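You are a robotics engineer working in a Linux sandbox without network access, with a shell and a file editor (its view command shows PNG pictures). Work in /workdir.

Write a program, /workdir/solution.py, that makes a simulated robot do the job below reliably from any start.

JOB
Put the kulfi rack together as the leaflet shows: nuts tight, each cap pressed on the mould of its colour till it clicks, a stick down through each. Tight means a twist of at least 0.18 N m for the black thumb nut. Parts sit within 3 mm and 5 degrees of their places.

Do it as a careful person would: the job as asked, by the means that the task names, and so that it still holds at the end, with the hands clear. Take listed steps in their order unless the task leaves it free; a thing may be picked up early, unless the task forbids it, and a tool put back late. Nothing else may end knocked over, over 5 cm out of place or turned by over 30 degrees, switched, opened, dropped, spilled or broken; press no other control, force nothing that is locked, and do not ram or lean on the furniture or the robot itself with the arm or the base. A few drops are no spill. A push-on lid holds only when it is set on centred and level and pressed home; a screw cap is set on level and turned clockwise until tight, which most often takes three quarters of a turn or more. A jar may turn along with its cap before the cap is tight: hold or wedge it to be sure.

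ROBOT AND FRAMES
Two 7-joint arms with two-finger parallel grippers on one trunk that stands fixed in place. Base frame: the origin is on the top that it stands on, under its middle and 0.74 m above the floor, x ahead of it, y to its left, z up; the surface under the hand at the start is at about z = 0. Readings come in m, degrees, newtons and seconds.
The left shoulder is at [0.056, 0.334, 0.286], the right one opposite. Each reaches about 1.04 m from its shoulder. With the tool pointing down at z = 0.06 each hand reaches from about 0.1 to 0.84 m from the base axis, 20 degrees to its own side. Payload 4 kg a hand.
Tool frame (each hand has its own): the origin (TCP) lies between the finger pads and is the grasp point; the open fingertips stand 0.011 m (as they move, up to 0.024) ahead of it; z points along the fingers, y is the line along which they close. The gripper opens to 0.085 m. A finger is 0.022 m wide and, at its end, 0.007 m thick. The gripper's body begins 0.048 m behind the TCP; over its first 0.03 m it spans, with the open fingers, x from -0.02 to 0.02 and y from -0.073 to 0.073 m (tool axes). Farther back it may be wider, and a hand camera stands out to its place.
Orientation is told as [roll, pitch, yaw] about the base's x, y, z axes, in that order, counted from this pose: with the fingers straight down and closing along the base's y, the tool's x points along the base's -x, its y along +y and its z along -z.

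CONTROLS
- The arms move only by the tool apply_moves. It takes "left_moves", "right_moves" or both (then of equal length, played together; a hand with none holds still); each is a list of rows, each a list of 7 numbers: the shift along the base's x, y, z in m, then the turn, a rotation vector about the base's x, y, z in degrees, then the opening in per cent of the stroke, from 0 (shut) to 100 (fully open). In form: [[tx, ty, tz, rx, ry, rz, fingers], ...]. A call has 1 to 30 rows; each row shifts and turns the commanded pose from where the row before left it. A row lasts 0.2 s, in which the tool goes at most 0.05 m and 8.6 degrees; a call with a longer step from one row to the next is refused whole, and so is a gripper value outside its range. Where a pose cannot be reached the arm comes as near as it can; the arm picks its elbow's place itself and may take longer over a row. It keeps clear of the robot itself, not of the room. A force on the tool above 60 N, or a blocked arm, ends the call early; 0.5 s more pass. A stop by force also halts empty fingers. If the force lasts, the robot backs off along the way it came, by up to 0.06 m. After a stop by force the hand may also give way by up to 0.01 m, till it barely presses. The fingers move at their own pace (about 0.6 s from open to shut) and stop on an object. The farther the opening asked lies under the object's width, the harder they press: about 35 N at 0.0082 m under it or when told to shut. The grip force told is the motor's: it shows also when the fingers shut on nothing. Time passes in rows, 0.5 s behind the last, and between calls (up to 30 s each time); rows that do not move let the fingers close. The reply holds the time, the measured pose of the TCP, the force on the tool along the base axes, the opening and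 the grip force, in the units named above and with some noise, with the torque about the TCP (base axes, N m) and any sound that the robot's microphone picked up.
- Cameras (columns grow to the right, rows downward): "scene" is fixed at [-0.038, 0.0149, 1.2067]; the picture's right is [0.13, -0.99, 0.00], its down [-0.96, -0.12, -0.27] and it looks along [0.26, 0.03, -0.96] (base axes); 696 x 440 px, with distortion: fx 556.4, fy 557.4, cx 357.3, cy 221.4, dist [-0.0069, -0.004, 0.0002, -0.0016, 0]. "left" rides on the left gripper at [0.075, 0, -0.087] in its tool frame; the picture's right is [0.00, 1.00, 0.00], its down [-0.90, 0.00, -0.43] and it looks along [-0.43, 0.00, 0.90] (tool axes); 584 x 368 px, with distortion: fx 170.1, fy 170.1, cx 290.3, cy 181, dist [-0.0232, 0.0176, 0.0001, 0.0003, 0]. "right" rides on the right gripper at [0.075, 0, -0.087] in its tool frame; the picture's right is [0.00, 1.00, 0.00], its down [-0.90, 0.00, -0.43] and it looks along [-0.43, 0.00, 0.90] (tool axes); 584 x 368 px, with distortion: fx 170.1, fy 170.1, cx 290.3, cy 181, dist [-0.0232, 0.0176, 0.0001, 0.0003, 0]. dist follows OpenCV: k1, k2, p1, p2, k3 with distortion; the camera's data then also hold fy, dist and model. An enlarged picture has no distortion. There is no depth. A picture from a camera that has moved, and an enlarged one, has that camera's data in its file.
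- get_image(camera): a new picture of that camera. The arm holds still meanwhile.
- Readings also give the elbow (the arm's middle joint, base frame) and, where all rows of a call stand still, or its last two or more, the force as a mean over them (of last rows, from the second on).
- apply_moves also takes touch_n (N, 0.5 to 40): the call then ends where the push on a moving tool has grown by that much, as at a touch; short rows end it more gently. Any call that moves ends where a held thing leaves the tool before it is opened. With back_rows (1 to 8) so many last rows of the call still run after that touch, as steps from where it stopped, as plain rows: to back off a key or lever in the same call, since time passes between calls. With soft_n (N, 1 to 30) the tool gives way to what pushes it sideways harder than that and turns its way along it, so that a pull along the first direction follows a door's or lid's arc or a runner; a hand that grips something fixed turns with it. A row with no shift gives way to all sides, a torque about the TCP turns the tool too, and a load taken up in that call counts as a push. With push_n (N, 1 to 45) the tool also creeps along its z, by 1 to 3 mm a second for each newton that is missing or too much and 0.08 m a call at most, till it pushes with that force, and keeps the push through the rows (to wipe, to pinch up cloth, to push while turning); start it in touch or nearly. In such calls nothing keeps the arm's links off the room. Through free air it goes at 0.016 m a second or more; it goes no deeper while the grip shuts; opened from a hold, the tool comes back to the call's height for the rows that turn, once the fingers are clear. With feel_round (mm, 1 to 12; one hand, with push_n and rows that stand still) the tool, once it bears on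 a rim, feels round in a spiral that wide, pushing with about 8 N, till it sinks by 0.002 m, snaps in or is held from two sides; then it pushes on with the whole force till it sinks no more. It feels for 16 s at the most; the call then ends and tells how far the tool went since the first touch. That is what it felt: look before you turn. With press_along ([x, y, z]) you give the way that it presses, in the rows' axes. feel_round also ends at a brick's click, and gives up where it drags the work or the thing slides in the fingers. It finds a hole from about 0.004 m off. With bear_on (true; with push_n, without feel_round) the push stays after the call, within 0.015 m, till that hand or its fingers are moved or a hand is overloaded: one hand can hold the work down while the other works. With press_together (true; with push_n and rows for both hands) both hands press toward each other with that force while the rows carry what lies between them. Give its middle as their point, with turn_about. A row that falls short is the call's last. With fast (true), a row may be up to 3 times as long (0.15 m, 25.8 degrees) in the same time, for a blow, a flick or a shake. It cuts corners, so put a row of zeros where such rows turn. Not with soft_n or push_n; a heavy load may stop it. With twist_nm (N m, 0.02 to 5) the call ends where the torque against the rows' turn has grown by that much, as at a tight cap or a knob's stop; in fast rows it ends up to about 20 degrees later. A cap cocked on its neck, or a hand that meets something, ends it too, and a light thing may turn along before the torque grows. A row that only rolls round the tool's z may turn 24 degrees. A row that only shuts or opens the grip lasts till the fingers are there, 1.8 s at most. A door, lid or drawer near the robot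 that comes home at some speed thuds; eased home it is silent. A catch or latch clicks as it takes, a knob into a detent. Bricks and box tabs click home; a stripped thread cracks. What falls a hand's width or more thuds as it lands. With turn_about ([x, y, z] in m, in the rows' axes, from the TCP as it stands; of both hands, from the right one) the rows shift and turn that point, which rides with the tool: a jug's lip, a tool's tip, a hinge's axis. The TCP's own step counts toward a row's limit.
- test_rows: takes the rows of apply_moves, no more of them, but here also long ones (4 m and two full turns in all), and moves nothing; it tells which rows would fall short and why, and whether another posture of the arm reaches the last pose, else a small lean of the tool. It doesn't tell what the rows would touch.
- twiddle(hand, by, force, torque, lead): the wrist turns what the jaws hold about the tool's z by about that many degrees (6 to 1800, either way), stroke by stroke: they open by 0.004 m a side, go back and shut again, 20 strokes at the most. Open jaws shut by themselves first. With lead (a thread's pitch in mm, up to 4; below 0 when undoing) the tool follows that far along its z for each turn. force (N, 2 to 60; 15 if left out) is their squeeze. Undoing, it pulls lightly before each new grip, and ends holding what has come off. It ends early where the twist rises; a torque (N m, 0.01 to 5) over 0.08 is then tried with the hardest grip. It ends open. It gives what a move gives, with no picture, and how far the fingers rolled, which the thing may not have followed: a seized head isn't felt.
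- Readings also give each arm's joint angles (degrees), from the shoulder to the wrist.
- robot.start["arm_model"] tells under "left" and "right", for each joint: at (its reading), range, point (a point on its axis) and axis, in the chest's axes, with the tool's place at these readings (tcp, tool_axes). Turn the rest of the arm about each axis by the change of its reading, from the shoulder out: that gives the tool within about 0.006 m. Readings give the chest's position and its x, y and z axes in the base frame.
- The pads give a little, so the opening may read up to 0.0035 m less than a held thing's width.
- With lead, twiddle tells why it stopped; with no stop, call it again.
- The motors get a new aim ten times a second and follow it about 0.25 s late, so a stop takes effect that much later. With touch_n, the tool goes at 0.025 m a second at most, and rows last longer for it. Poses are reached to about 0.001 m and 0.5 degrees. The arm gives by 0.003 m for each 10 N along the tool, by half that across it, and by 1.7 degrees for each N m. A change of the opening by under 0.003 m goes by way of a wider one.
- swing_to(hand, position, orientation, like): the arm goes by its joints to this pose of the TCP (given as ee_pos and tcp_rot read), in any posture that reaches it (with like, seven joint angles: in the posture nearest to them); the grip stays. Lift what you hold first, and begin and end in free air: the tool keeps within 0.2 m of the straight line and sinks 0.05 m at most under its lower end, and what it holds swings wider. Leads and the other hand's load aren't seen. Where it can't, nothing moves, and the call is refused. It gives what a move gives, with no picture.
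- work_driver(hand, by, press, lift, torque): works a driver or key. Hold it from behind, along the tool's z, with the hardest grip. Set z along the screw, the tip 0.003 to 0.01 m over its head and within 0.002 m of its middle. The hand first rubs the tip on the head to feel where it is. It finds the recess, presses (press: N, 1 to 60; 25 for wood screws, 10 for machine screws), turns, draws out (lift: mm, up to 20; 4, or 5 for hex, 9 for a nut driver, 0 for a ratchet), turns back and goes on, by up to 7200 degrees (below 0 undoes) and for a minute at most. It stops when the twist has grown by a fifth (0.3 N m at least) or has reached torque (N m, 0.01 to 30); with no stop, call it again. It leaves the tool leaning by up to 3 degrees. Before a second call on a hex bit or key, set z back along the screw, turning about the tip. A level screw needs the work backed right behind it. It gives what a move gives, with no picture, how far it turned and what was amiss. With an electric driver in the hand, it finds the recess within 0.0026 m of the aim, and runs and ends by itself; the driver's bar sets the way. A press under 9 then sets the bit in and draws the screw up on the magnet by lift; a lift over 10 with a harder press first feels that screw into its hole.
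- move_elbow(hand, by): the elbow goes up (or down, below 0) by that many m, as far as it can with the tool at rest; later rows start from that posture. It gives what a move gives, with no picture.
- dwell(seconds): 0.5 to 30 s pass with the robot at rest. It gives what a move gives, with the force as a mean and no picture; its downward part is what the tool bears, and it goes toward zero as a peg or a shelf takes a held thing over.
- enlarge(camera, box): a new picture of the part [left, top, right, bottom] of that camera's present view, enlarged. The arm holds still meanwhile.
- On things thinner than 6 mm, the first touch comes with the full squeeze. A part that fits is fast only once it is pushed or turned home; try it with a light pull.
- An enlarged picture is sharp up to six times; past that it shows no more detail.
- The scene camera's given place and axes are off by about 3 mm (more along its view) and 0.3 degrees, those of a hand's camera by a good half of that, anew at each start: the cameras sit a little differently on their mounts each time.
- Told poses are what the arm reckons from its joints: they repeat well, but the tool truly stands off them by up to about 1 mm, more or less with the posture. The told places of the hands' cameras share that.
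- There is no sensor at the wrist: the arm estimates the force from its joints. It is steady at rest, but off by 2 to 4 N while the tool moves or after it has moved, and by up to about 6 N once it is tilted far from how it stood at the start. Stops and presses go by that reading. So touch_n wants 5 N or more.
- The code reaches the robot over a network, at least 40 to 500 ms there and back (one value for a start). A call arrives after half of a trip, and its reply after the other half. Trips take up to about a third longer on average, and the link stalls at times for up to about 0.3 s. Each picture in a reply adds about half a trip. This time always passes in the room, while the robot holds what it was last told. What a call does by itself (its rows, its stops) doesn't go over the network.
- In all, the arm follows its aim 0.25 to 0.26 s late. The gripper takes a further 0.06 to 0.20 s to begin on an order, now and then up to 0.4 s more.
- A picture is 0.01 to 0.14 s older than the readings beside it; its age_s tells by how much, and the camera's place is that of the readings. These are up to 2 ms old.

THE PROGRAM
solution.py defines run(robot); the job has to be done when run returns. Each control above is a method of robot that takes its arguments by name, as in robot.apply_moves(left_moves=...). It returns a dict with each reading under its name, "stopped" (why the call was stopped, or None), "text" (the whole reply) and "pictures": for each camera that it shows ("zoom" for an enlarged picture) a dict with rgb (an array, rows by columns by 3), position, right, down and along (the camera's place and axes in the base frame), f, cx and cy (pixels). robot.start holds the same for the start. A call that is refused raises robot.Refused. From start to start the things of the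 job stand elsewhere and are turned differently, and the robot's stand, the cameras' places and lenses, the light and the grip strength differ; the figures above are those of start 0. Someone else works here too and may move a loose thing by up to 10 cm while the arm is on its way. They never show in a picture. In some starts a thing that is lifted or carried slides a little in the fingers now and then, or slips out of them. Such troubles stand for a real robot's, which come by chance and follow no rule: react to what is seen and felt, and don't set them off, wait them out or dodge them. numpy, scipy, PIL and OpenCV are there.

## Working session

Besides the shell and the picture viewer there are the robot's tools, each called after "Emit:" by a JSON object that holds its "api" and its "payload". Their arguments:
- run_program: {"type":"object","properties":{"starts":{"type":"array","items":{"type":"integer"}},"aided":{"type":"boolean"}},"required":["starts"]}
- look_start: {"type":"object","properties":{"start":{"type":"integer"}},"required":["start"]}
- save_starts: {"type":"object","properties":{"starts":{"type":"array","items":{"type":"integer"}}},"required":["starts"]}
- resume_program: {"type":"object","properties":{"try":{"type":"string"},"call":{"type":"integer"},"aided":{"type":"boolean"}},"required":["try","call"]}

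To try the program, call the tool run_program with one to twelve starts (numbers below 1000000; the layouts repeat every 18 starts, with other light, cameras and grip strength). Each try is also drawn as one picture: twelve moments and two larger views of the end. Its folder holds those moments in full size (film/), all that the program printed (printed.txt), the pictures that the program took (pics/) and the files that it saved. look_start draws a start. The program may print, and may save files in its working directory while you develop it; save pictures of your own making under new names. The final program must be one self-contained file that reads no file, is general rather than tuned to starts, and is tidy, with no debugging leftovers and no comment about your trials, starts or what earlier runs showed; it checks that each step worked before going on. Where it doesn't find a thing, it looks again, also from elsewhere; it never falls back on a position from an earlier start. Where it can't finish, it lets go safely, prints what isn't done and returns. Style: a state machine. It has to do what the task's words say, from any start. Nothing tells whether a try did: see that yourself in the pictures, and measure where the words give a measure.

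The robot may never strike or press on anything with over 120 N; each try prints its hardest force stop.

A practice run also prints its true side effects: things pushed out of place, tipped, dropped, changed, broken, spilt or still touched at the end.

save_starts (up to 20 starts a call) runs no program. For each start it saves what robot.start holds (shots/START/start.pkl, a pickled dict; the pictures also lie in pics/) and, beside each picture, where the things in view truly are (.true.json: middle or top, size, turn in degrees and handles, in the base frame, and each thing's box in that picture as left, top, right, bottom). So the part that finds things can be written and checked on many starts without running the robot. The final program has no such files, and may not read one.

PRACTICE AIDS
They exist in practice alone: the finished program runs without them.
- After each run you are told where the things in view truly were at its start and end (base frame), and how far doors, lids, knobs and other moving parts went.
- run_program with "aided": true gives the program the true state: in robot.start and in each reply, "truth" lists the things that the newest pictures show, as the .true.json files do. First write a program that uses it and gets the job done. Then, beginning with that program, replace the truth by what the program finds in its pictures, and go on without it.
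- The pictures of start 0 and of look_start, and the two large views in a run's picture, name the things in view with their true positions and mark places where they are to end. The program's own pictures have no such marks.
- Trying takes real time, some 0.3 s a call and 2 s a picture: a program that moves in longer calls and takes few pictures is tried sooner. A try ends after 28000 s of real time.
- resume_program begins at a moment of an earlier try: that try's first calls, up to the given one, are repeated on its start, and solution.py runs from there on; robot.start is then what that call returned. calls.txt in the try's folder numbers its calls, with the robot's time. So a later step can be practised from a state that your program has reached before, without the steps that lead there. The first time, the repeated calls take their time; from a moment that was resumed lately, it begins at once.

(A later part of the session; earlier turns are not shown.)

```bash
cd /workdir && cat src/30_vision.py
```

```text
# ---------------------------------------------------------------------------------------------- vision

# Each look's hue in degrees, its tolerance, and the range of saturation over which it sets in.
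HUES = {"pink": (-5, 32, 0.08, 0.36), "orange": (62, 26, 0.12, 0.6), "green": (162, 42, 0.1, 0.38),
        "blue": (232, 30, 0.25, 0.58), "bamboo": (78, 22, 0.1, 0.3)}
AREA = np.array([[-0.08, -0.88], [0.76, 0.88]])
PAD_DEPTH = 0.115  # how far the finger pads, on which a hand's camera is trued, are ahead of it


def level(value, knee):
    """Rises from 0 toward 1 and is half way at the knee."""
    value = np.maximum(value, 0)
    return value / (value + knee)


class View:
    """An undistorted picture with its camera's pose."""

    def __init__(self, picture, side, correction):
        self.side = side
        self.rgb = np.float32(picture["rgb"]) / 255
        self.logs = np.log(cv2.GaussianBlur(self.rgb, (0, 0), 0.7) + 0.04)
        axes = Rotation.from_matrix(np.transpose([picture[k] for k in ("right", "down", "along")])).as_matrix()
        self.camera = correction @ Pose(picture["position"], axes)
        self.f, self.centre = picture["f"], np.array([picture["cx"], picture["cy"]])
        self.clear = np.pad(np.ones_like(self.rgb[3:-3, 3:-3, 0]), 3)
        self.cache = {}  # for one look at a time, to spare memory

    def without(self, solids):
        """The same view, less what these clouds of points cover."""
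        view = copy(self)
        view.clear = self.clear.copy()
        for points in solids:
            points = points[self.depth(points) > 0.02]
            if len(points):
                cv2.fillConvexPoly(view.clear, cv2.convexHull(np.int32(self.project(points).round())), 0)
        return view

    def depth(self, points):
        return (points - self.camera.p) @ self.camera.axis

    def project(self, points):
        local = self.camera.local(points)
        return local[..., :2] / np.maximum(local[..., 2:], MM) * self.f + self.centre

    @staticmethod
    def read(image, pixels):
        return cv2.remap(image, np.float32(pixels).clip(-9, 9999), None, cv2.INTER_LINEAR)

    def shows(self, points):
        return (self.read(self.clear, self.project(points)[None])[0] > 0.9) & (self.depth(points) > 0.02)

    def likeness(self, look):
        """A picture that is high where a thing of that look shows, by about 1 over its surroundings."""
        if look not in self.cache:
            self.cache.clear()
            r, g, b = cv2.split(self.logs)
            if look in HUES:
                hue, tolerance, dull, strong = HUES[look]
                saturation, angle = cv2.cartToPolar((r - g) * 0.707, (r + g - 2 * b) * 0.408, angleInDegrees=True)
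                self.cache[look] = (np.clip((saturation - dull) / (strong - dull), 0, 1)
                                    * np.clip(2 - 2 * np.abs(wrap(angle - hue)) / tolerance, 0, 1)
                                    * (0.4 + np.exp(cv2.max(cv2.max(r, g), b))))
            else:
                self.cache[look] = {"bright": g, "dark": -g, "black": 2 * np.clip(b - r, -0.3, 0.15) - g}[look]
        return self.cache[look]

    def slopes(self, look, blur):
        """The gradients, across and down, of the three colours and the likeness."""
        key = look, max(0, round(np.log2(blur / 0.8)))
        if key not in self.cache:
            sigma = 0.8 * 2 ** key[1]
            smooth = cv2.GaussianBlur(np.dstack([self.rgb, self.likeness(look)]), (0, 0), sigma)
            self.cache[key] = [cv2.Sobel(smooth, -1, *order, ksize=1, scale=1.5 * sigma) for order in ((1, 0), (0, 1))]
        return self.cache[key]

    def edge_at(self, look, blur, pixels, outward):
        """Across each row's outward direction: the contrast, how clean an edge it is, and how the likeness drops."""
        across, down = (self.read(image, pixels) for image in self.slopes(look, blur))
        nx, ny = np.float32(outward.T)[:, :, None, None]
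        normal, along = across * nx + down * ny, across * ny - down * nx
        contrast = norm(normal[..., :3])
        return contrast, level(contrast - 1.5 * norm(along[..., :3]), 0.02), level(-normal[..., 3], 0.05)


def ray_hits(faces, eye, points, beyond):
    """Which of the rays from the eye to the points, drawn out to `beyond` times their length, pass through a solid."""
    slope = (points - eye) @ faces[:, :3].T + 1e-12
    crossing = -(faces[:, :3] @ eye + faces[:, 3] + 0.2 * MM) / slope
    return np.where(slope < 0, crossing, 0).max(axis=1) < np.where(slope > 0, crossing, beyond).min(axis=1)


def marks_from(eye, shape):
    """The dashes of a shape's lines that show from a point of its frame; the look lies to the left of each."""
    hidden = [ray_hits(faces, eye, shape.marks.mean(axis=1), 1) for faces in shape.faces]
    return shape.marks[~np.any(hidden, axis=0)]


def silhouette_from(eye, shape):
    """The dashes along a round shape's silhouette; flat shapes go by their lines alone."""
    found = [np.zeros((0, 2, 3))]
    sight = Pose(eye, turn_onto(Z, shape.middle - eye))
    for k, solid in enumerate([] if shape.period else map(np.vstack, shape.solids)):
        local = sight.local(solid)
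        rim = cv2.convexHull(np.float32(local[:, :2] / local[:, 2:]), clockwise=True, returnPoints=False)
        pieces = dashes(solid[rim.ravel()], shape.grain / 2)
        for faces in shape.faces[:k] + shape.faces[k + 1:]:
            pieces = pieces[~ray_hits(faces, eye, pieces.mean(axis=1), 2)]
        found.append(pieces)
    return np.vstack(found)


def visible_edges(thing, pose, views, others):
    """For each view that shows some: the points on the thing's edges, and their outward directions in the picture."""
    for view in views:
        eye = pose.local(view.camera.p)
        pieces = pose(np.vstack([marks_from(eye, thing.shape), silhouette_from(eye, thing.shape)]))
        pieces = pieces[view.shows(pieces.mean(axis=1))] if len(pieces) else pieces
        sight = unit(pose(thing.shape.middle) - view.camera.p)
        for other in others:
            if norm(np.cross(other.middle - view.camera.p, sight)) < other.shape.radius + thing.shape.radius:
                for faces in other.shape.faces:
                    local = other.pose.local(pieces.mean(axis=1))
                    pieces = pieces[~ray_hits(faces, other.pose.local(view.camera.p), local, 1)]
        if len(pieces) >= 10:
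            along = unit(np.diff(view.project(pieces), axis=1)[:, 0])
            yield view, pieces.mean(axis=1), along[:, ::-1] * (-1, 1)


def pixel_rates(view, points, frame):
    """How the points' pixels move with a shift (per metre) or a turn (per degree) on the frame's axes."""
    motions = list(frame.R.T) + [np.radians(np.cross(axis, points - frame.p)) for axis in frame.R.T]
    return np.stack([view.project(points + 1e-5 * m) - view.project(points) for m in motions], axis=-1) * 1e5


@dataclass
class Match:
    pose: Pose
    support: float = 0.0  # from 0 to 1: how well the pictures bear out the edges that should show
    shown: int = 0        # how many points on its edges should show

    @property
    def evidence(self):
        return (self.support - 0.2) * self.shown


def fit(thing, start, views, shift, swing, others=(), frame=None):
    """Lays a thing's edges on those in the pictures; it may shift (mm) and swing (degrees) so far on the frame's axes."""
    frame = frame or Pose(start(thing.shape.middle))
    slack = np.r_[np.multiply(shift, MM), swing] + 1e-6

    def moved(by):
        return frame @ Pose(by[:3], turn(by[3:6])) @ frame.inverse @ start

    sweep = slack * np.repeat([1, np.radians(thing.shape.radius) / 2], 3)
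    step = 0.7 * MM
    while np.prod(2 * np.round(sweep / step) + 1) > 1500:
        step *= 1.15
    counts = np.round(sweep / step).astype(int)
    trials = np.array(list(product(*(range(-n, n + 1) for n in counts)))) / np.maximum(counts, 1)
    scores = np.zeros(len(trials))
    for view, points, outward in visible_edges(thing, start, views, others):
        points, outward = (values[::1 + len(values) // 80] for values in (points, outward))
        pixels = view.project(points)[:, None] + (pixel_rates(view, points, frame) @ (trials * slack).T).swapaxes(1, 2)
        scale = view.f / view.depth(points).mean()
        _, clean, drop = view.edge_at(thing.look, 0.4 * step * scale, pixels, outward)
        scores += (clean * (0.3 + 0.7 * drop)).sum(axis=0)

    # Each hand's camera may also be turned a little on its mount: two more unknowns for each.
    change = np.r_[slack * trials[np.argmax(scores * (1 - 0.03 * norm(trials) ** 2))], np.zeros(4)]
    firmness = np.diag(9 / np.r_[slack, np.full(4, 0.8)] ** 2)
    for tolerance in np.geomspace(max(step, 1.5 * MM), 0.3 * MM, 4):
        peaks = [edge_peaks(thing.look, tolerance, frame, change, *seen)
                 for seen in visible_edges(thing, moved(change), views, others)]
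        if not peaks:
            return Match(start)
        rates, offsets, strengths = map(np.concatenate, zip(*peaks))
        rows = np.arange(len(rates))
        for _ in range(8):
            pull = strengths * np.exp(-0.5 * (offsets - (rates @ change)[:, None]) ** 2)
            best = pull.argmax(axis=1)
            weighted = rates.T * pull[rows, best] * 40 / len(rows)
            change = np.linalg.solve(weighted @ rates + firmness, weighted @ offsets[rows, best])
    return Match(moved(change), pull[rows, best].sum() / (len(rows) + 10), len(rows))


def edge_peaks(look, tolerance, frame, change, view, points, outward):
    """The edges beside each point: how the point moves across them, their offsets (in tolerances) and strengths."""
    depth = view.depth(points)
    width = max(1.0, tolerance * view.f / depth.mean())
    swivel = outward * (np.radians(view.f) * (1 - PAD_DEPTH / depth))[:, None]
    rates = np.hstack([np.einsum("ni,nik->nk", outward, pixel_rates(view, points, frame))]
                      + [swivel * (side == view.side) for side in SIDES]) / width
    offsets = np.linspace(-3, 3, 19) + (rates[:, 6:] @ change[6:])[:, None]
    pixels = view.project(points)[:, None] + outward[:, None] * offsets[..., None] * width
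    contrast, clean, drop = view.edge_at(look, width / 3, pixels, outward)
    drop = cv2.dilate(drop, np.ones((1, 1 + 2 * int(1 + 5 / width)), np.uint8))  # colour is less sharp than brightness
    before, here, after = contrast[:, :-2], contrast[:, 1:-1], contrast[:, 2:]
    crest = (here > before) & (here >= after)
    between = crest * (after - before) / np.maximum(4 * here - 2 * before - 2 * after, 1e-9) / 3
    return (rates, offsets[:, 1:-1] + between + (rates[:, :6] @ change[:6])[:, None],
            (clean * (0.3 + 0.7 * drop))[:, 1:-1] * crest)


def swung_stick(view, pose, pivot, slide):
    """A held stick's pose, swung about the pivot's y until its tip is where its two edges end in the picture.

    To one camera, sliding looks like swinging: a stick that seems too long by no more than `slide` is left as it is.
    """
    angles = np.arange(-16, 16.1, 0.25)
    poses = [pivot @ Pose(R=turn(Y * angle)) @ pivot.inverse @ pose for angle in angles]
    tips, flanks = np.array([pose.p for pose in poses]), []
    for side in (pivot.R @ Y, pivot.R @ -Y):
        pixels = view.project(tips[:, None] + np.linspace(1.9 * MM, 3.3 * MM, 6)[:, None] * side)
        _, clean, drop = view.edge_at("bamboo", 1, pixels, unit(pixels[:, -1] - pixels[:, 0]))
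        flanks.append((clean * (0.3 + 0.7 * drop)).max(axis=1))
    band = (np.minimum(np.sqrt(flanks[0] * flanks[1]), 0.3) - 0.13) * view.shows(tips)
    *lengths, shortest, longest = norm(view.project(np.vstack([tips, pose.p, pose(-Z * slide)])) - view.project(pivot.p))
    outward = np.argsort(lengths)
    end = outward[np.cumsum(band[outward]).argmax()]
    swung = 2.5 < abs(angles[end]) < 16 and not shortest < lengths[end] < longest
    return poses[end] if swung and view.shows(tips)[end - 1:end + 2].all() else pose


def plan_view(views, look, z, cell):
    """The views' likeness, laid together on a level plane; its rows run along x and its columns along y."""
    xs, ys = (np.arange(low, high, cell, dtype=np.float32) for low, high in AREA.T)
    total = np.zeros((len(xs), len(ys), 2), np.float32)
    for view in views:
        lens = np.array([[view.f, 0, view.centre[0]], [0, view.f, view.centre[1]], [0, 0, 1]])
        plane = np.c_[Y * cell, X * cell, np.r_[AREA[0], z] - view.camera.p]
        layers = cv2.GaussianBlur(np.dstack([view.likeness(look) * view.clear, view.clear]), (0, 0),
                                  0.4 * cell * view.f / view.camera.p[2])
        laid = cv2.warpPerspective(layers, lens @ view.camera.R.T @ plane, (len(ys), len(xs)),
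                                   flags=cv2.INTER_LINEAR | cv2.WARP_INVERSE_MAP)
        dx, dy, dz = (np.float32(a - b) for a, b in zip((xs[:, None], ys, z), view.camera.p))
        ahead = dx * view.camera.axis[0] + dy * view.camera.axis[1] + dz * view.camera.axis[2] > 0
        total += laid * (ahead / (dx ** 2 + dy ** 2 + dz ** 2))[..., None]
    return np.where(total[..., 1] > 0.1, total[..., 0] / np.maximum(total[..., 1], 0.1), np.nan)


def search(thing, tilt, floor, views, others, count):
    """The likeliest poses, at most `count`, of a thing that rests at this tilt anywhere on the table."""
    shape, cell = thing.shape, thing.shape.grain
    rest = shape.resting(0, 0, floor, 0, tilt)
    pieces = rest((marks_from if shape.period else silhouette_from)(rest.local(Z * 5), shape))
    pieces = pieces[np.linspace(0, len(pieces) - 1, 48 if shape.period else 24).astype(int)]
    points, outward = pieces.mean(axis=1), unit(np.cross(pieces[:, 1] - pieces[:, 0], Z))
    heights = np.round(points[:, 2] / (2 * cell)) * 2 * cell
    margin = int(shape.radius / cell) + 3
    covers = [other.pose(np.vstack([dashes(loop, 4 * MM)[:, 0] for loop in solid]))
              for other in others for solid in other.shape.solids if other.pose(solid[-1])[:, 2].max() > floor + 0.01]
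    views = [view.without(covers) for view in views]
    maps = {z: np.pad(plan_view(views, thing.look, z, cell), margin, constant_values=np.nan) for z in set(heights)}

    def shifted(z, offset):
        i, j = np.round(offset[:2] / cell).astype(int)
        return maps[z][margin + i:i - margin, margin + j:j - margin]

    span = 360 if 0 < tilt < 180 else shape.period
    best = best_yaw = np.zeros_like(shifted(heights[0], np.zeros(2)))
    for yaw in np.linspace(0, span, 1 + int(np.radians(span) * shape.radius / (2 * cell)), endpoint=False):
        R, score = turn(Z * yaw), np.zeros_like(best)
        for z, point, out in zip(heights, points @ R.T, outward @ R.T * 1.3 * cell):
            drop = np.clip(shifted(z, point - out) - shifted(z, point + out), -0.4, 0.4)
            score += cv2.patchNaNs(drop, 0)
        best_yaw, best = np.where(score > best, yaw, best_yaw), np.maximum(score, best)
    poses = []
    while len(poses) < count and best.max() > 0.05 * len(points):
        i, j = np.unravel_index(best.argmax(), best.shape)
        poses.append(shape.resting(*(AREA[0] + (i * cell, j * cell)), floor, best_yaw[i, j], tilt))
        cv2.circle(best, (int(j), int(i)), 9, 0, -1)
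    return poses


def spread(*ranges):
    return np.stack(np.meshgrid(*ranges), axis=-1).reshape(-1, 3) * MM


def round_trials(thing, near, views):
    """Places near a point where something of a round part's look stands out, and all ways in which it may be turned."""
    shape, across, salience = thing.shape, np.arange(-70, 70, 2.5), 0
    places = spread(across, across, range(3, 150, 6)) + near * (1, 1, 0)
    for view in views:
        size = 0.3 * np.ptp(shape.corners[:, 1]) * view.f / view.depth(near)
        fine, coarse = (cv2.GaussianBlur(view.likeness(thing.look), (0, 0), sigma) for sigma in (size, 3 * size))
        salience += view.read((fine - coarse).clip(0, 0.3) * view.clear, view.project(places.reshape(len(across), -1, 3)))
    step = min(25, np.degrees(6 * MM / shape.radius))
    return (places[np.argsort(-salience.ravel())[:1200]],
            [turn(Z * yaw) @ turn(Y * tilt) for tilt in np.arange(0, 91 if shape is STICK else 181, 15)
             for yaw in np.linspace(0, 360, 1 + int(360 * np.sin(np.radians(tilt)) / step), endpoint=False)])


def guide_trials(guess):
    """Places and turns round a guess that has the guide lying level, and that may be off by a whole hole."""
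    across = np.arange(-9, 10, 3)
    places = guess.at_height(0)(spread(np.r_[across - 58, across, across + 58], across, range(2, 70, 5)))
    return places, [guess.R @ turn(Z * yaw) @ turn(Y * pitch) @ turn(X * roll)
                    for yaw, pitch, roll in product((-3, 0, 3), range(-25, 26, 5), range(-45, 46, 15))]


def hunt(thing, places, turns, views, others):
    """The best match of a part that has its middle near one of the places and is turned nearly by one of the turns."""
    shape, centre, trials = thing.shape, places.mean(axis=0), []
    for R in turns:
        pose, scores = Pose(centre - R @ shape.middle, R), np.zeros(len(places))
        for view, points, outward in visible_edges(thing, pose, views, ()):
            points, outward = (values[::1 + len(values) // 30] for values in (points, outward))
            pixels = view.project(points[:, None] + (places - centre))
            _, clean, drop = view.edge_at(thing.look, MM * view.f / view.depth(centre), pixels, outward)
            scores += (clean * (0.3 + 0.7 * drop)).mean(axis=0)
        trials.append(Match(pose.shifted(places[scores.argmax()] - centre), scores.max()))
    # The second round lets a long part slide along its length.
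    lengthwise, coarse = 0.3 * np.ptp(shape.corners, axis=0) / MM, min(10, np.degrees(12 * MM / shape.radius))
    for count, shift, swing in ((10, (5, 5, 6), coarse), (3, lengthwise, 1), (3, (2, 2, 3), coarse / 2)):
        starts = [trial.pose for trial in sorted(trials, key=lambda trial: -trial.support)[:count]]
        trials = [fit(thing, start, views, shift, (swing,) * 3, others, start @ Pose(shape.middle)) for start in starts]
    return max(trials, key=lambda trial: trial.support)
```

```bash
cd /workdir && cat src/40_table.py src/50_space.py
```

```text
# ------------------------------------------------------------------------------------ what stands where

# The support that a thing needs to be believed, to be measured, to be found, and to be told from a like thing next to it.
FAINT, SEEN, FOUND, SURE = 0.21, 0.3, 0.38, 0.58
BOTH_SIDES = 0.48  # what a fallen stick needs, since any straight edge bears out one of its sides
CAMERA_ERROR = 1 * MM
NEAREST_WALL = 0.65


def follow_up(thing, start, views, others=(), reach=8):
    """Fits a resting thing near a pose, keeping its height and tilt nearly as they are."""
    if thing.shape is STICK:
        swing = (5, 5, 5)
    elif thing.shape.period and not thing.shape.holds:
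        swing = (0.2, 0.2, 3)
    else:
        upright = abs(wrap(start.tilt, 180)) < 1
        swing = (0.3, 0.3, 3 * bool(thing.shape.period)) if upright else (6, 6, 10)
    return fit(thing, start, views, (reach, reach, 3 if thing.shape.period else 1), swing, others)


def likelier(expected, free, margin=0.1):
    """The match that keeps to what was expected, unless the freer one is clearly better."""
    return free if free.support > expected.support + margin else expected


def apart(points, taken):
    """The points that are near neither an earlier one nor one that is taken."""
    kept = []
    for point in points:
        if all(norm((point - other)[:2]) > 0.04 for other in kept + taken):
            kept.append(point)
    return kept


def sits(part, goal):
    """Whether a part is in its place, all along its length; a stick has play in its cap."""
    ends = np.array([X * x * MM for x in POSTS]) if part.shape is GUIDE else part.shape.middle[None]
    misses = norm(part.pose(ends)[:, None] - goal(ends)).min(axis=1)
    play = 2 if part.shape is STICK else 1
    return misses.max() < 3 * MM * play + CAMERA_ERROR and angle_between(part.pose.axis, goal.axis) < 5 * play


class Table:
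    """The things on the table, as far as the cameras have shown them."""

    def __init__(self):
        self.rack = Thing(BASE, "bright")
        self.trays = [Thing(BLACK_TRAY, "dark"), Thing(BROWN_TRAY, "dark")]
        # The things of one group can be taken for each other, so they are searched for together.
        self.groups = [[Thing(LEAFLET, "bright")], [self.rack, Thing(GUIDE, "bright")], self.trays]
        self.groups += [[Thing(CAP, colour), Thing(MOULD, colour)] for colour in COLOURS]
        self.groups += [[Thing(STICK, "bamboo") for _ in SOCKETS], [Thing(NUT, "black") for _ in POSTS]]
        self.seats = leaflet_seats()

    @property
    def things(self):
        return [thing for group in self.groups for thing in group]

    def others(self, *left_out):
        return [thing for thing in self.things if thing.found and thing not in left_out]

    def fitted(self):
        return [seat.part for seat in self.seats if seat.part]

    def alike(self, kind):
        return [thing for thing in self.things if (thing.shape, thing.look) == (kind.shape, kind.look)]

    def loose_for(self, seat):
        return [part for part in self.alike(seat) if part not in self.fitted()]

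    def doubtful(self):
        return [thing for thing in self.things if thing.leads and thing not in self.fitted()]

    def floor(self, point):
        """The height of the table, tray or base plate under a point."""
        for thing, height in [(tray, TRAY_FLOOR) for tray in self.trays] + [(self.rack, 8 * MM)]:
            if thing.spans(point):
                return height
        return 0.0

    def wall(self):
        """How far ahead the wall is at least: it stands behind the leaflet."""
        leaflet = self.groups[0][0]
        return max(NEAREST_WALL, leaflet.pose(LEAFLET.corners)[:, 0].max() + 0.02 if leaflet.pose else 0)

    def covered(self, point):
        return any(thing.spans(point) for thing in self.things)

    def way_out(self, part):
        """The level shift that brings a fallen part out from under the guide's edge."""
        x, y, z = self.rack.pose.local(part.pose(part.shape.corners)).T / MM
        side = np.sign(y.mean()) * (abs(y.mean()) > 25 and self.rack.shape is RACK)
        return self.rack.pose.R @ Y * side * MM * (31 - side * y[(np.abs(x) < 140) & (z < 49)]).max(initial=0)

    def goal(self, seat):
        """Where the seat's part belongs now."""
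        return (seat.on.part if seat.on else self.rack).pose @ seat.place

    def wants_fastening(self, seat, part):
        """Whether a nut or a cap is on its seat already, from where it must not be lifted."""
        off = part.pose.p - self.goal(seat).p
        return norm(off[:2]) < {NUT: 8 * MM, CAP: 4 * MM}.get(seat.shape, 0) and abs(off[2]) < seat.entry - 2 * MM

    def holes(self):
        """The holes in which the sticks stand ready."""
        return [self.trays[1].pose @ hole for hole in STICK_HOLES if self.trays[1].found]

    def open_seats(self, part):
        """The seats that a part may have fallen into."""
        return [seat for seat in self.seats
                if not seat.part and part in self.loose_for(seat) and (seat.on.part if seat.on else self.rack.found)]

    def hole_at(self, pose):
        return next((hole for hole in self.holes() if norm(hole.p - pose.p) < 12 * MM and pose.tilt < 10), None)

    def note(self, thing, pose):
        if thing is self.rack:
            # The base looks the same from both ends: its first socket is taken to be the one on the robot's left.
            if abs(wrap(pose.yaw - (thing.pose.yaw if thing.pose else -100))) > 90:
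                pose = pose @ flat(0, 0, yaw=180)
            for part in self.fitted():
                part.pose = pose @ thing.pose.inverse @ part.pose
        thing.pose, thing.found = pose, True

    def fill(self, seat, part):
        seat.part, part.pose, part.found = part, self.goal(seat), True
        if seat.shape is GUIDE:
            # From here on, base and guide are one thing to the cameras.
            self.rack.shape = RACK
            self.groups = [[thing for thing in group if thing is not part] for group in self.groups]

    def track(self, thing, views, start):
        """Measures a thing that should be near a pose, and tells whether it is."""
        others = self.others(thing)
        match = follow_up(thing, start, views, others)
        if thing.shape.holds and (thing.shape is not STICK or match.support <= SEEN):
            swing = (1, 4, 4) if thing.shape.period else (12, 12, 12)
            match = likelier(match, fit(thing, start, views, (10, 10, 10), swing, others))
        seen = match.support > (FAINT if thing.shape is BASE else SEEN)  # the bare base is dim under the held guide
        if seen:
            self.note(thing, match.pose)
        elif match.shown and thing not in self.fitted():
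            thing.found = False
        return seen

    def review(self, views, near=None, held=None):
        """Checks that the loose things are where they were, searches for the missing, and tells if any had gone."""
        gone = False
        for thing in self.others(held, *self.fitted()):
            if near is None or norm((thing.middle - near)[:2]) < 0.15 + thing.shape.radius:
                match = follow_up(thing, thing.pose, views, self.others(thing), reach=6)
                if match.shown * thing.shape.grain > 5 * thing.shape.radius and match.support < FAINT:
                    thing.found, gone = False, True
        for group in self.groups:
            missing = [thing for thing in group if not thing.found and (thing.pose or near is None)]
            if missing:
                self.locate(missing, views)
        return gone

    def guesses(self, thing, views):
        """Rough poses at which a thing may be; one that was seen before and is lost may also have fallen over."""
        shape = thing.shape
        if shape is STICK:
            yield from self.holes()
        if thing.pose and not shape.holds:
            yield thing.pose
        floors = [0.02 if shape is GUIDE else 0.0]
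        if thing.pose and shape.holds:
            floors.append(0.053)
        for tilt, floor in product(shape.tilts if thing.pose else (0,), floors):
            for pose in search(thing, tilt, floor, views, self.others(), 8 if shape is NUT else 3):
                if shape.holds and not floor:
                    pose = pose.shifted(Z * self.floor(pose(shape.middle)))
                yield pose
                if shape.period == 360:
                    yield pose @ flat(0, 0, yaw=180)

    def without_twins(self, thing, views):
        """The views, less the known things of the same kind, which could be taken for this one."""
        outline = thing.shape.corners + 5 * MM * unit(thing.shape.corners * (1, 1, 0))
        twins = [twin.pose(outline) for twin in self.alike(thing) if twin.found and twin is not thing]
        return [view.without(twins) for view in views]

    def merit(self, shape, match):
        """A match's support: less where it has the thing fallen over, and more where it has a stick in its hole."""
        expected = shape is STICK and self.hole_at(match.pose) is not None
        return match.support - 0.08 * (match.pose.tilt > 20) + (FOUND - FAINT) * expected

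    def locate(self, missing, views):
        """Searches the views for these things; the best match is taken first."""
        views = self.without_twins(missing[0], views)
        offers = [(thing.shape, follow_up(thing, pose, views, self.others()))
                  for thing in {thing.shape: thing for thing in missing}.values()
                  for pose in self.guesses(thing, views)]
        offers.sort(key=lambda offer: -self.merit(*offer))
        last_seen = {thing: [thing.middle] if thing.pose else [] for thing in missing}
        for shape, match in offers:
            takers = [thing for thing in missing if thing.shape is shape and not thing.found]
            if takers and self.merit(shape, match) > FOUND and self.vacant(takers[0], match.pose):
                self.note(takers[0], match.pose)
        for thing in missing:
            if thing.shape.holds and (last_seen[thing] or not thing.found):
                places = [match.pose(shape.middle) for shape, match in offers if shape is thing.shape]
                likeliest = apart([thing.middle] + places if thing.found else places, thing.looked_at)[:2]
                thing.leads = apart(likeliest + last_seen[thing], thing.looked_at)

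    def examine(self, part, lead, views):
        """Makes out, from close views, whether a part is at a place and how it lies there."""
        shape, others, views = part.shape, self.others(part), self.without_twins(part, views)
        if shape is GUIDE:
            guesses = (follow_up(part, pose, views, others) for pose in self.guesses(part, views))
            trials = guide_trials(max(guesses, key=lambda match: match.evidence, default=Match(Pose(lead))).pose)
        else:
            trials = round_trials(part, lead, views)
        free = hunt(part, *trials, views, others)
        x, y, height = middle = free.pose(shape.middle)
        starts = self.holes() * (shape is STICK) + [self.goal(seat) for seat in self.open_seats(part)]
        for tilt in shape.tilts:
            yaws = heading(free.pose.axis) + np.arange(0, 360, 20) if 0 < tilt < 180 else [free.pose.yaw]
            for pose in (shape.resting(x, y, self.floor(middle), yaw, tilt) for yaw in yaws):
                perch = height - pose(shape.middle)[2]
                starts.append(pose.shifted(Z * perch * (perch > 15 * MM)))
        resting = max((follow_up(part, start, views, others) for start in starts), key=lambda match: match.evidence)
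        match = likelier(resting, free, 0 if shape is STICK else 0.1)
        needed = SURE if not self.vacant(part, match.pose) else BOTH_SIDES if shape is STICK else FOUND
        part.found = bool(match.support > needed)
        if part.found:
            part.pose, part.leads, part.looked_at = match.pose, [], []
        return part.found

    def vacant(self, thing, pose):
        """Whether no other thing of that look is known to be at this place."""
        room = 0.012 if thing.shape is STICK else thing.shape.radius * (0.5 if thing.shape.period else 1.2)
        return all(norm(other.middle - pose(thing.shape.middle)) > room
                   for other in self.others(thing) if other.look == thing.look)


# ------------------------------------------------------------------------------------ ways for the arms

WIDEST_ROLL = 146    # either way from 180, at which the camera faces away from the shoulder
SHORTEST_ARC, LONGEST_ARC = 60, 210  # of one stroke on a nut
TRAVEL_HEIGHT = 0.1  # over every loose part but the sticks
CLEAR_HEIGHT = 0.18  # over the sticks too
LIFT = 0.06
SHELF_DEPTH, SHELF_HEIGHT, SHELF_END_HEIGHT = 0.32, 0.672, 0.64  # its end panel, on the left, hangs lower
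OPEN_BY = 16 * MM    # how much wider than a part the fingers are as they come and go


def box_corners(low, high):
    return np.where(np.array(list(product((0, 1), repeat=3)))[:, None], high, low)


def sweep(side, start, end):
    """Tool poses, half a row apart, from one stance to another."""
    rough = [pose_of(side, stance) for stance in np.linspace(start, end, 5)]
    count = int(4 * max(rows_needed(a, b) for a, b in zip(rough, rough[1:])) + 0.99)
    return [pose_of(side, stance) for stance in np.linspace(start, end, 2 * count + 1)[1:]]


def screwed(tool, angle):
    """The tool pose after it has turned a nut clockwise by an angle."""
    hold = NUT.holds[0]
    pivot = tool(Z * (fingertip(hold.width) - hold.depth))
    return Pose(pivot, turn(-Z * angle)) @ tool.shifted(-pivot)


def offset(a, b):
    """The shift and the turn from one pose to another."""
    return np.r_[b.p - a.p, turn_vector(b.R @ a.R.T)]


def rows_needed(a, b, step=0.045):
    return max(norm(offset(a, b).reshape(2, 3)) / (step, 8.2))


class Space:
    """The room that an arm has, with its fingers at an opening and maybe a part in them.

    Plans keep a little spare from the arm's limits, so that they still hold once things are measured closely.
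    """

    def __init__(self, table, side, opening, left_out=(), load=None, spare=0.0):
        things = table.others(*left_out)
        self.side, self.spare = side, spare
        self.points = np.vstack([MOUNTS.skin] + [thing.pose(thing.shape.skin) for thing in things])
        self.tall = self.points[(self.points[:, 2] > 0.1) & (norm((self.points - shoulder(side))[:, :2]) > 0.07)][::4]
        self.wall = table.wall() - spare
        self.bodies = [(Pose(), *hand_boxes(opening))]
        if load:
            shape, grip = load
            self.bodies.append((grip, shape.corners.min(axis=0)[None], shape.corners.max(axis=0)[None], np.zeros(1)))

    def extent(self, tool, direction):
        """How far the hand and its load reach in a direction."""
        return max(((tool @ frame)(box_corners(low, high)) @ direction + padding).max()
                   for frame, low, high, padding in self.bodies)

    def above(self, tool, entry=0.0):
        """The pose over this one at which ways begin and end."""
        lowest = -self.extent(tool, -Z)
        height = np.clip(lowest + max(LIFT, entry + 0.025), TRAVEL_HEIGHT, CLEAR_HEIGHT)
        return tool.shifted(Z * max(0, height - lowest))

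    def gap(self, tool):
        """How near the hand and its load come to anything but the table; gaps over 0.03 m count as that."""
        near = self.points[self.points[:, 2] > -self.extent(tool, -Z) - 0.03]
        gap = min(0.03, self.wall - 0.01 - self.extent(tool, X))
        for frame, lows, highs, paddings in self.bodies:
            local = (tool @ frame).local(near)
            local = local[np.all((local > lows.min(axis=0) - 0.075) & (local < highs.max(axis=0) + 0.03), axis=1)]
            outside = np.maximum(lows[:, None] - local, local - highs[:, None]).clip(0)
            gap = (norm(outside) - paddings[:, None]).min(initial=gap)
        return gap

    def reaches(self, tool):
        """Whether the arm can hold this pose with its links clear of the shelf, the wall and all else."""
        joints = arm_links(self.side, tool)
        span, bend = joints[2] - joints[0], angle_between(joints[2] - joints[1], tool.axis)
        if not (0.258 + self.spare < norm(span) < 0.72 - self.spare and norm(span[:2]) > 0.15 and bend < 112):
            return False
        links = np.linspace(joints[:-1], joints[1:], 10).reshape(-1, 3)
        x, y, z = links.T
        ceiling = np.where(y > 0.33, SHELF_END_HEIGHT, SHELF_HEIGHT)
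        to_shelf = norm(np.c_[self.wall - SHELF_DEPTH - x, ceiling - z].clip(0)).min()
        return to_shelf > 0.06 and min(self.wall - x.max(), norm(self.tall[:, None] - links).min()) > 0.056

    def admits(self, tool, gap):
        """Whether the arm can work at this pose, with such a gap round the hand."""
        rolls = stance_of(self.side, tool)[ROLL] - 180, joint_angles(self.side, tool)[6]
        return np.abs(rolls).max() < WIDEST_ROLL - self.spare / MM and self.reaches(tool) and self.gap(tool) > gap

    def cost(self, tool, screwing=False):
        """How awkward it is to come straight down to this pose, and maybe turn there; infinite where it can't be done."""
        if not (self.extent(tool, -Z) < 0 and self.admits(tool, self.spare / 8) and self.reaches(tool.shifted(Z * LIFT))):
            return np.inf
        room = min(self.gap(tool.shifted(Z * rise)) for rise in np.linspace(10 * MM, LIFT, 3))
        arc = self.free_arc(tool) if screwing else LONGEST_ARC
        if room <= self.spare / 2 or arc < SHORTEST_ARC + self.spare / MM:
            return np.inf
        roll, lean = stance_of(self.side, tool)[ROLL], 180 - tool.tilt
        strain = np.interp(norm(tool(-Z * HAND_LENGTH) - shoulder(self.side)), (0.26, 0.29, 0.5, 0.72), (1.5, 0, 0, 2))
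        turning = (LONGEST_ARC - arc) / 30 + 3 * (screwing and lean > 2)
        return lean / 10 + (lean / 50) ** 2 + abs(roll - 180) / 150 + max(0, 5 - room / (2 * MM)) + strain + turning

    def viewpoints(self, point):
        """Tool poses from which the camera sees a point from up to four sides."""
        bearing, found = heading(point - shoulder(self.side)), []
        rolls = [hand_axes(bearing + 180 + roll) for roll in (0, 45, -45, 90, -90, 130, -130)]
        for quarter in bearing + np.arange(45, 360, 90):
            tools = (Pose(point + turn(Z * (quarter + aside)) @ X * 0.1 - R @ EYE.p, R).at_height(height)
                     for height, R, aside in product((0.24, 0.2), rolls, (0, 25, -25)))
            found += islice((tool for tool in tools if self.admits(tool, 0.021)), 1)
        return found

    def free_arc(self, tool):
        """How far the hand can turn a nut clockwise from this pose."""
        arc = 0
        while arc < LONGEST_ARC and self.admits(screwed(tool, arc + 15), 6 * MM):
            arc += 15
        return arc

    def route(self, start, goal):
        """A clear way that goes up, across and down, as legs of tool poses; None if there is none."""
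        ends = np.array([stance_of(self.side, tool) for tool in (start, goal)])
        lowest = TRAVEL_HEIGHT + max(tool.p[2] + self.extent(tool, -Z) for tool in (start, goal))

        def passable(tool):
            gone, left = (norm((tool.p - end.p)[:2]) + MM * norm(offset(tool, end)[3:]) for end in (start, goal))
            rising = gone < MM and tool.p[2] > start.p[2]
            return self.reaches(tool) and (rising or self.gap(tool) > min(0.02, gone / 4, left / 4))

        @cache
        def leg(a, b):
            tools = sweep(self.side, a, b)
            return tools[1::2] if all(map(passable, tools[2::5] + tools)) else None

        lanes, rises = (None, 0.3, 0.25, 0.36, 0.44), (0, 0.025, 0.055, 0.09, 0.13, 0.19)
        for lane, rise, level_way in product(lanes, rises, (False, True)):
            tops = ends.copy()
            tops[:, HEIGHT] = lowest + rise if level_way else np.maximum(ends[:, HEIGHT], lowest + rise)
            in_lane = tops.copy()
            if lane:
                # A wrist that is behind the shoulder gives it a wide berth.
                x, y = (tops[:, :2] - shoulder(self.side)[:2]).T
                in_lane[:, WRIST_X] = lane
                in_lane[:, WRIST_Y] += np.sign(y) * (0.04 - x).clip(0)
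            stances = [tuple(stance) for stance in (ends[0], tops[0], *in_lane, tops[1], ends[1])]
            if all(leg(*stances[k:k + 2]) is not None for k in (0, 4, 1, 3, 2)):
                return [leg(a, b) for a, b in zip(stances, stances[1:]) if leg(a, b)]
        return None
```

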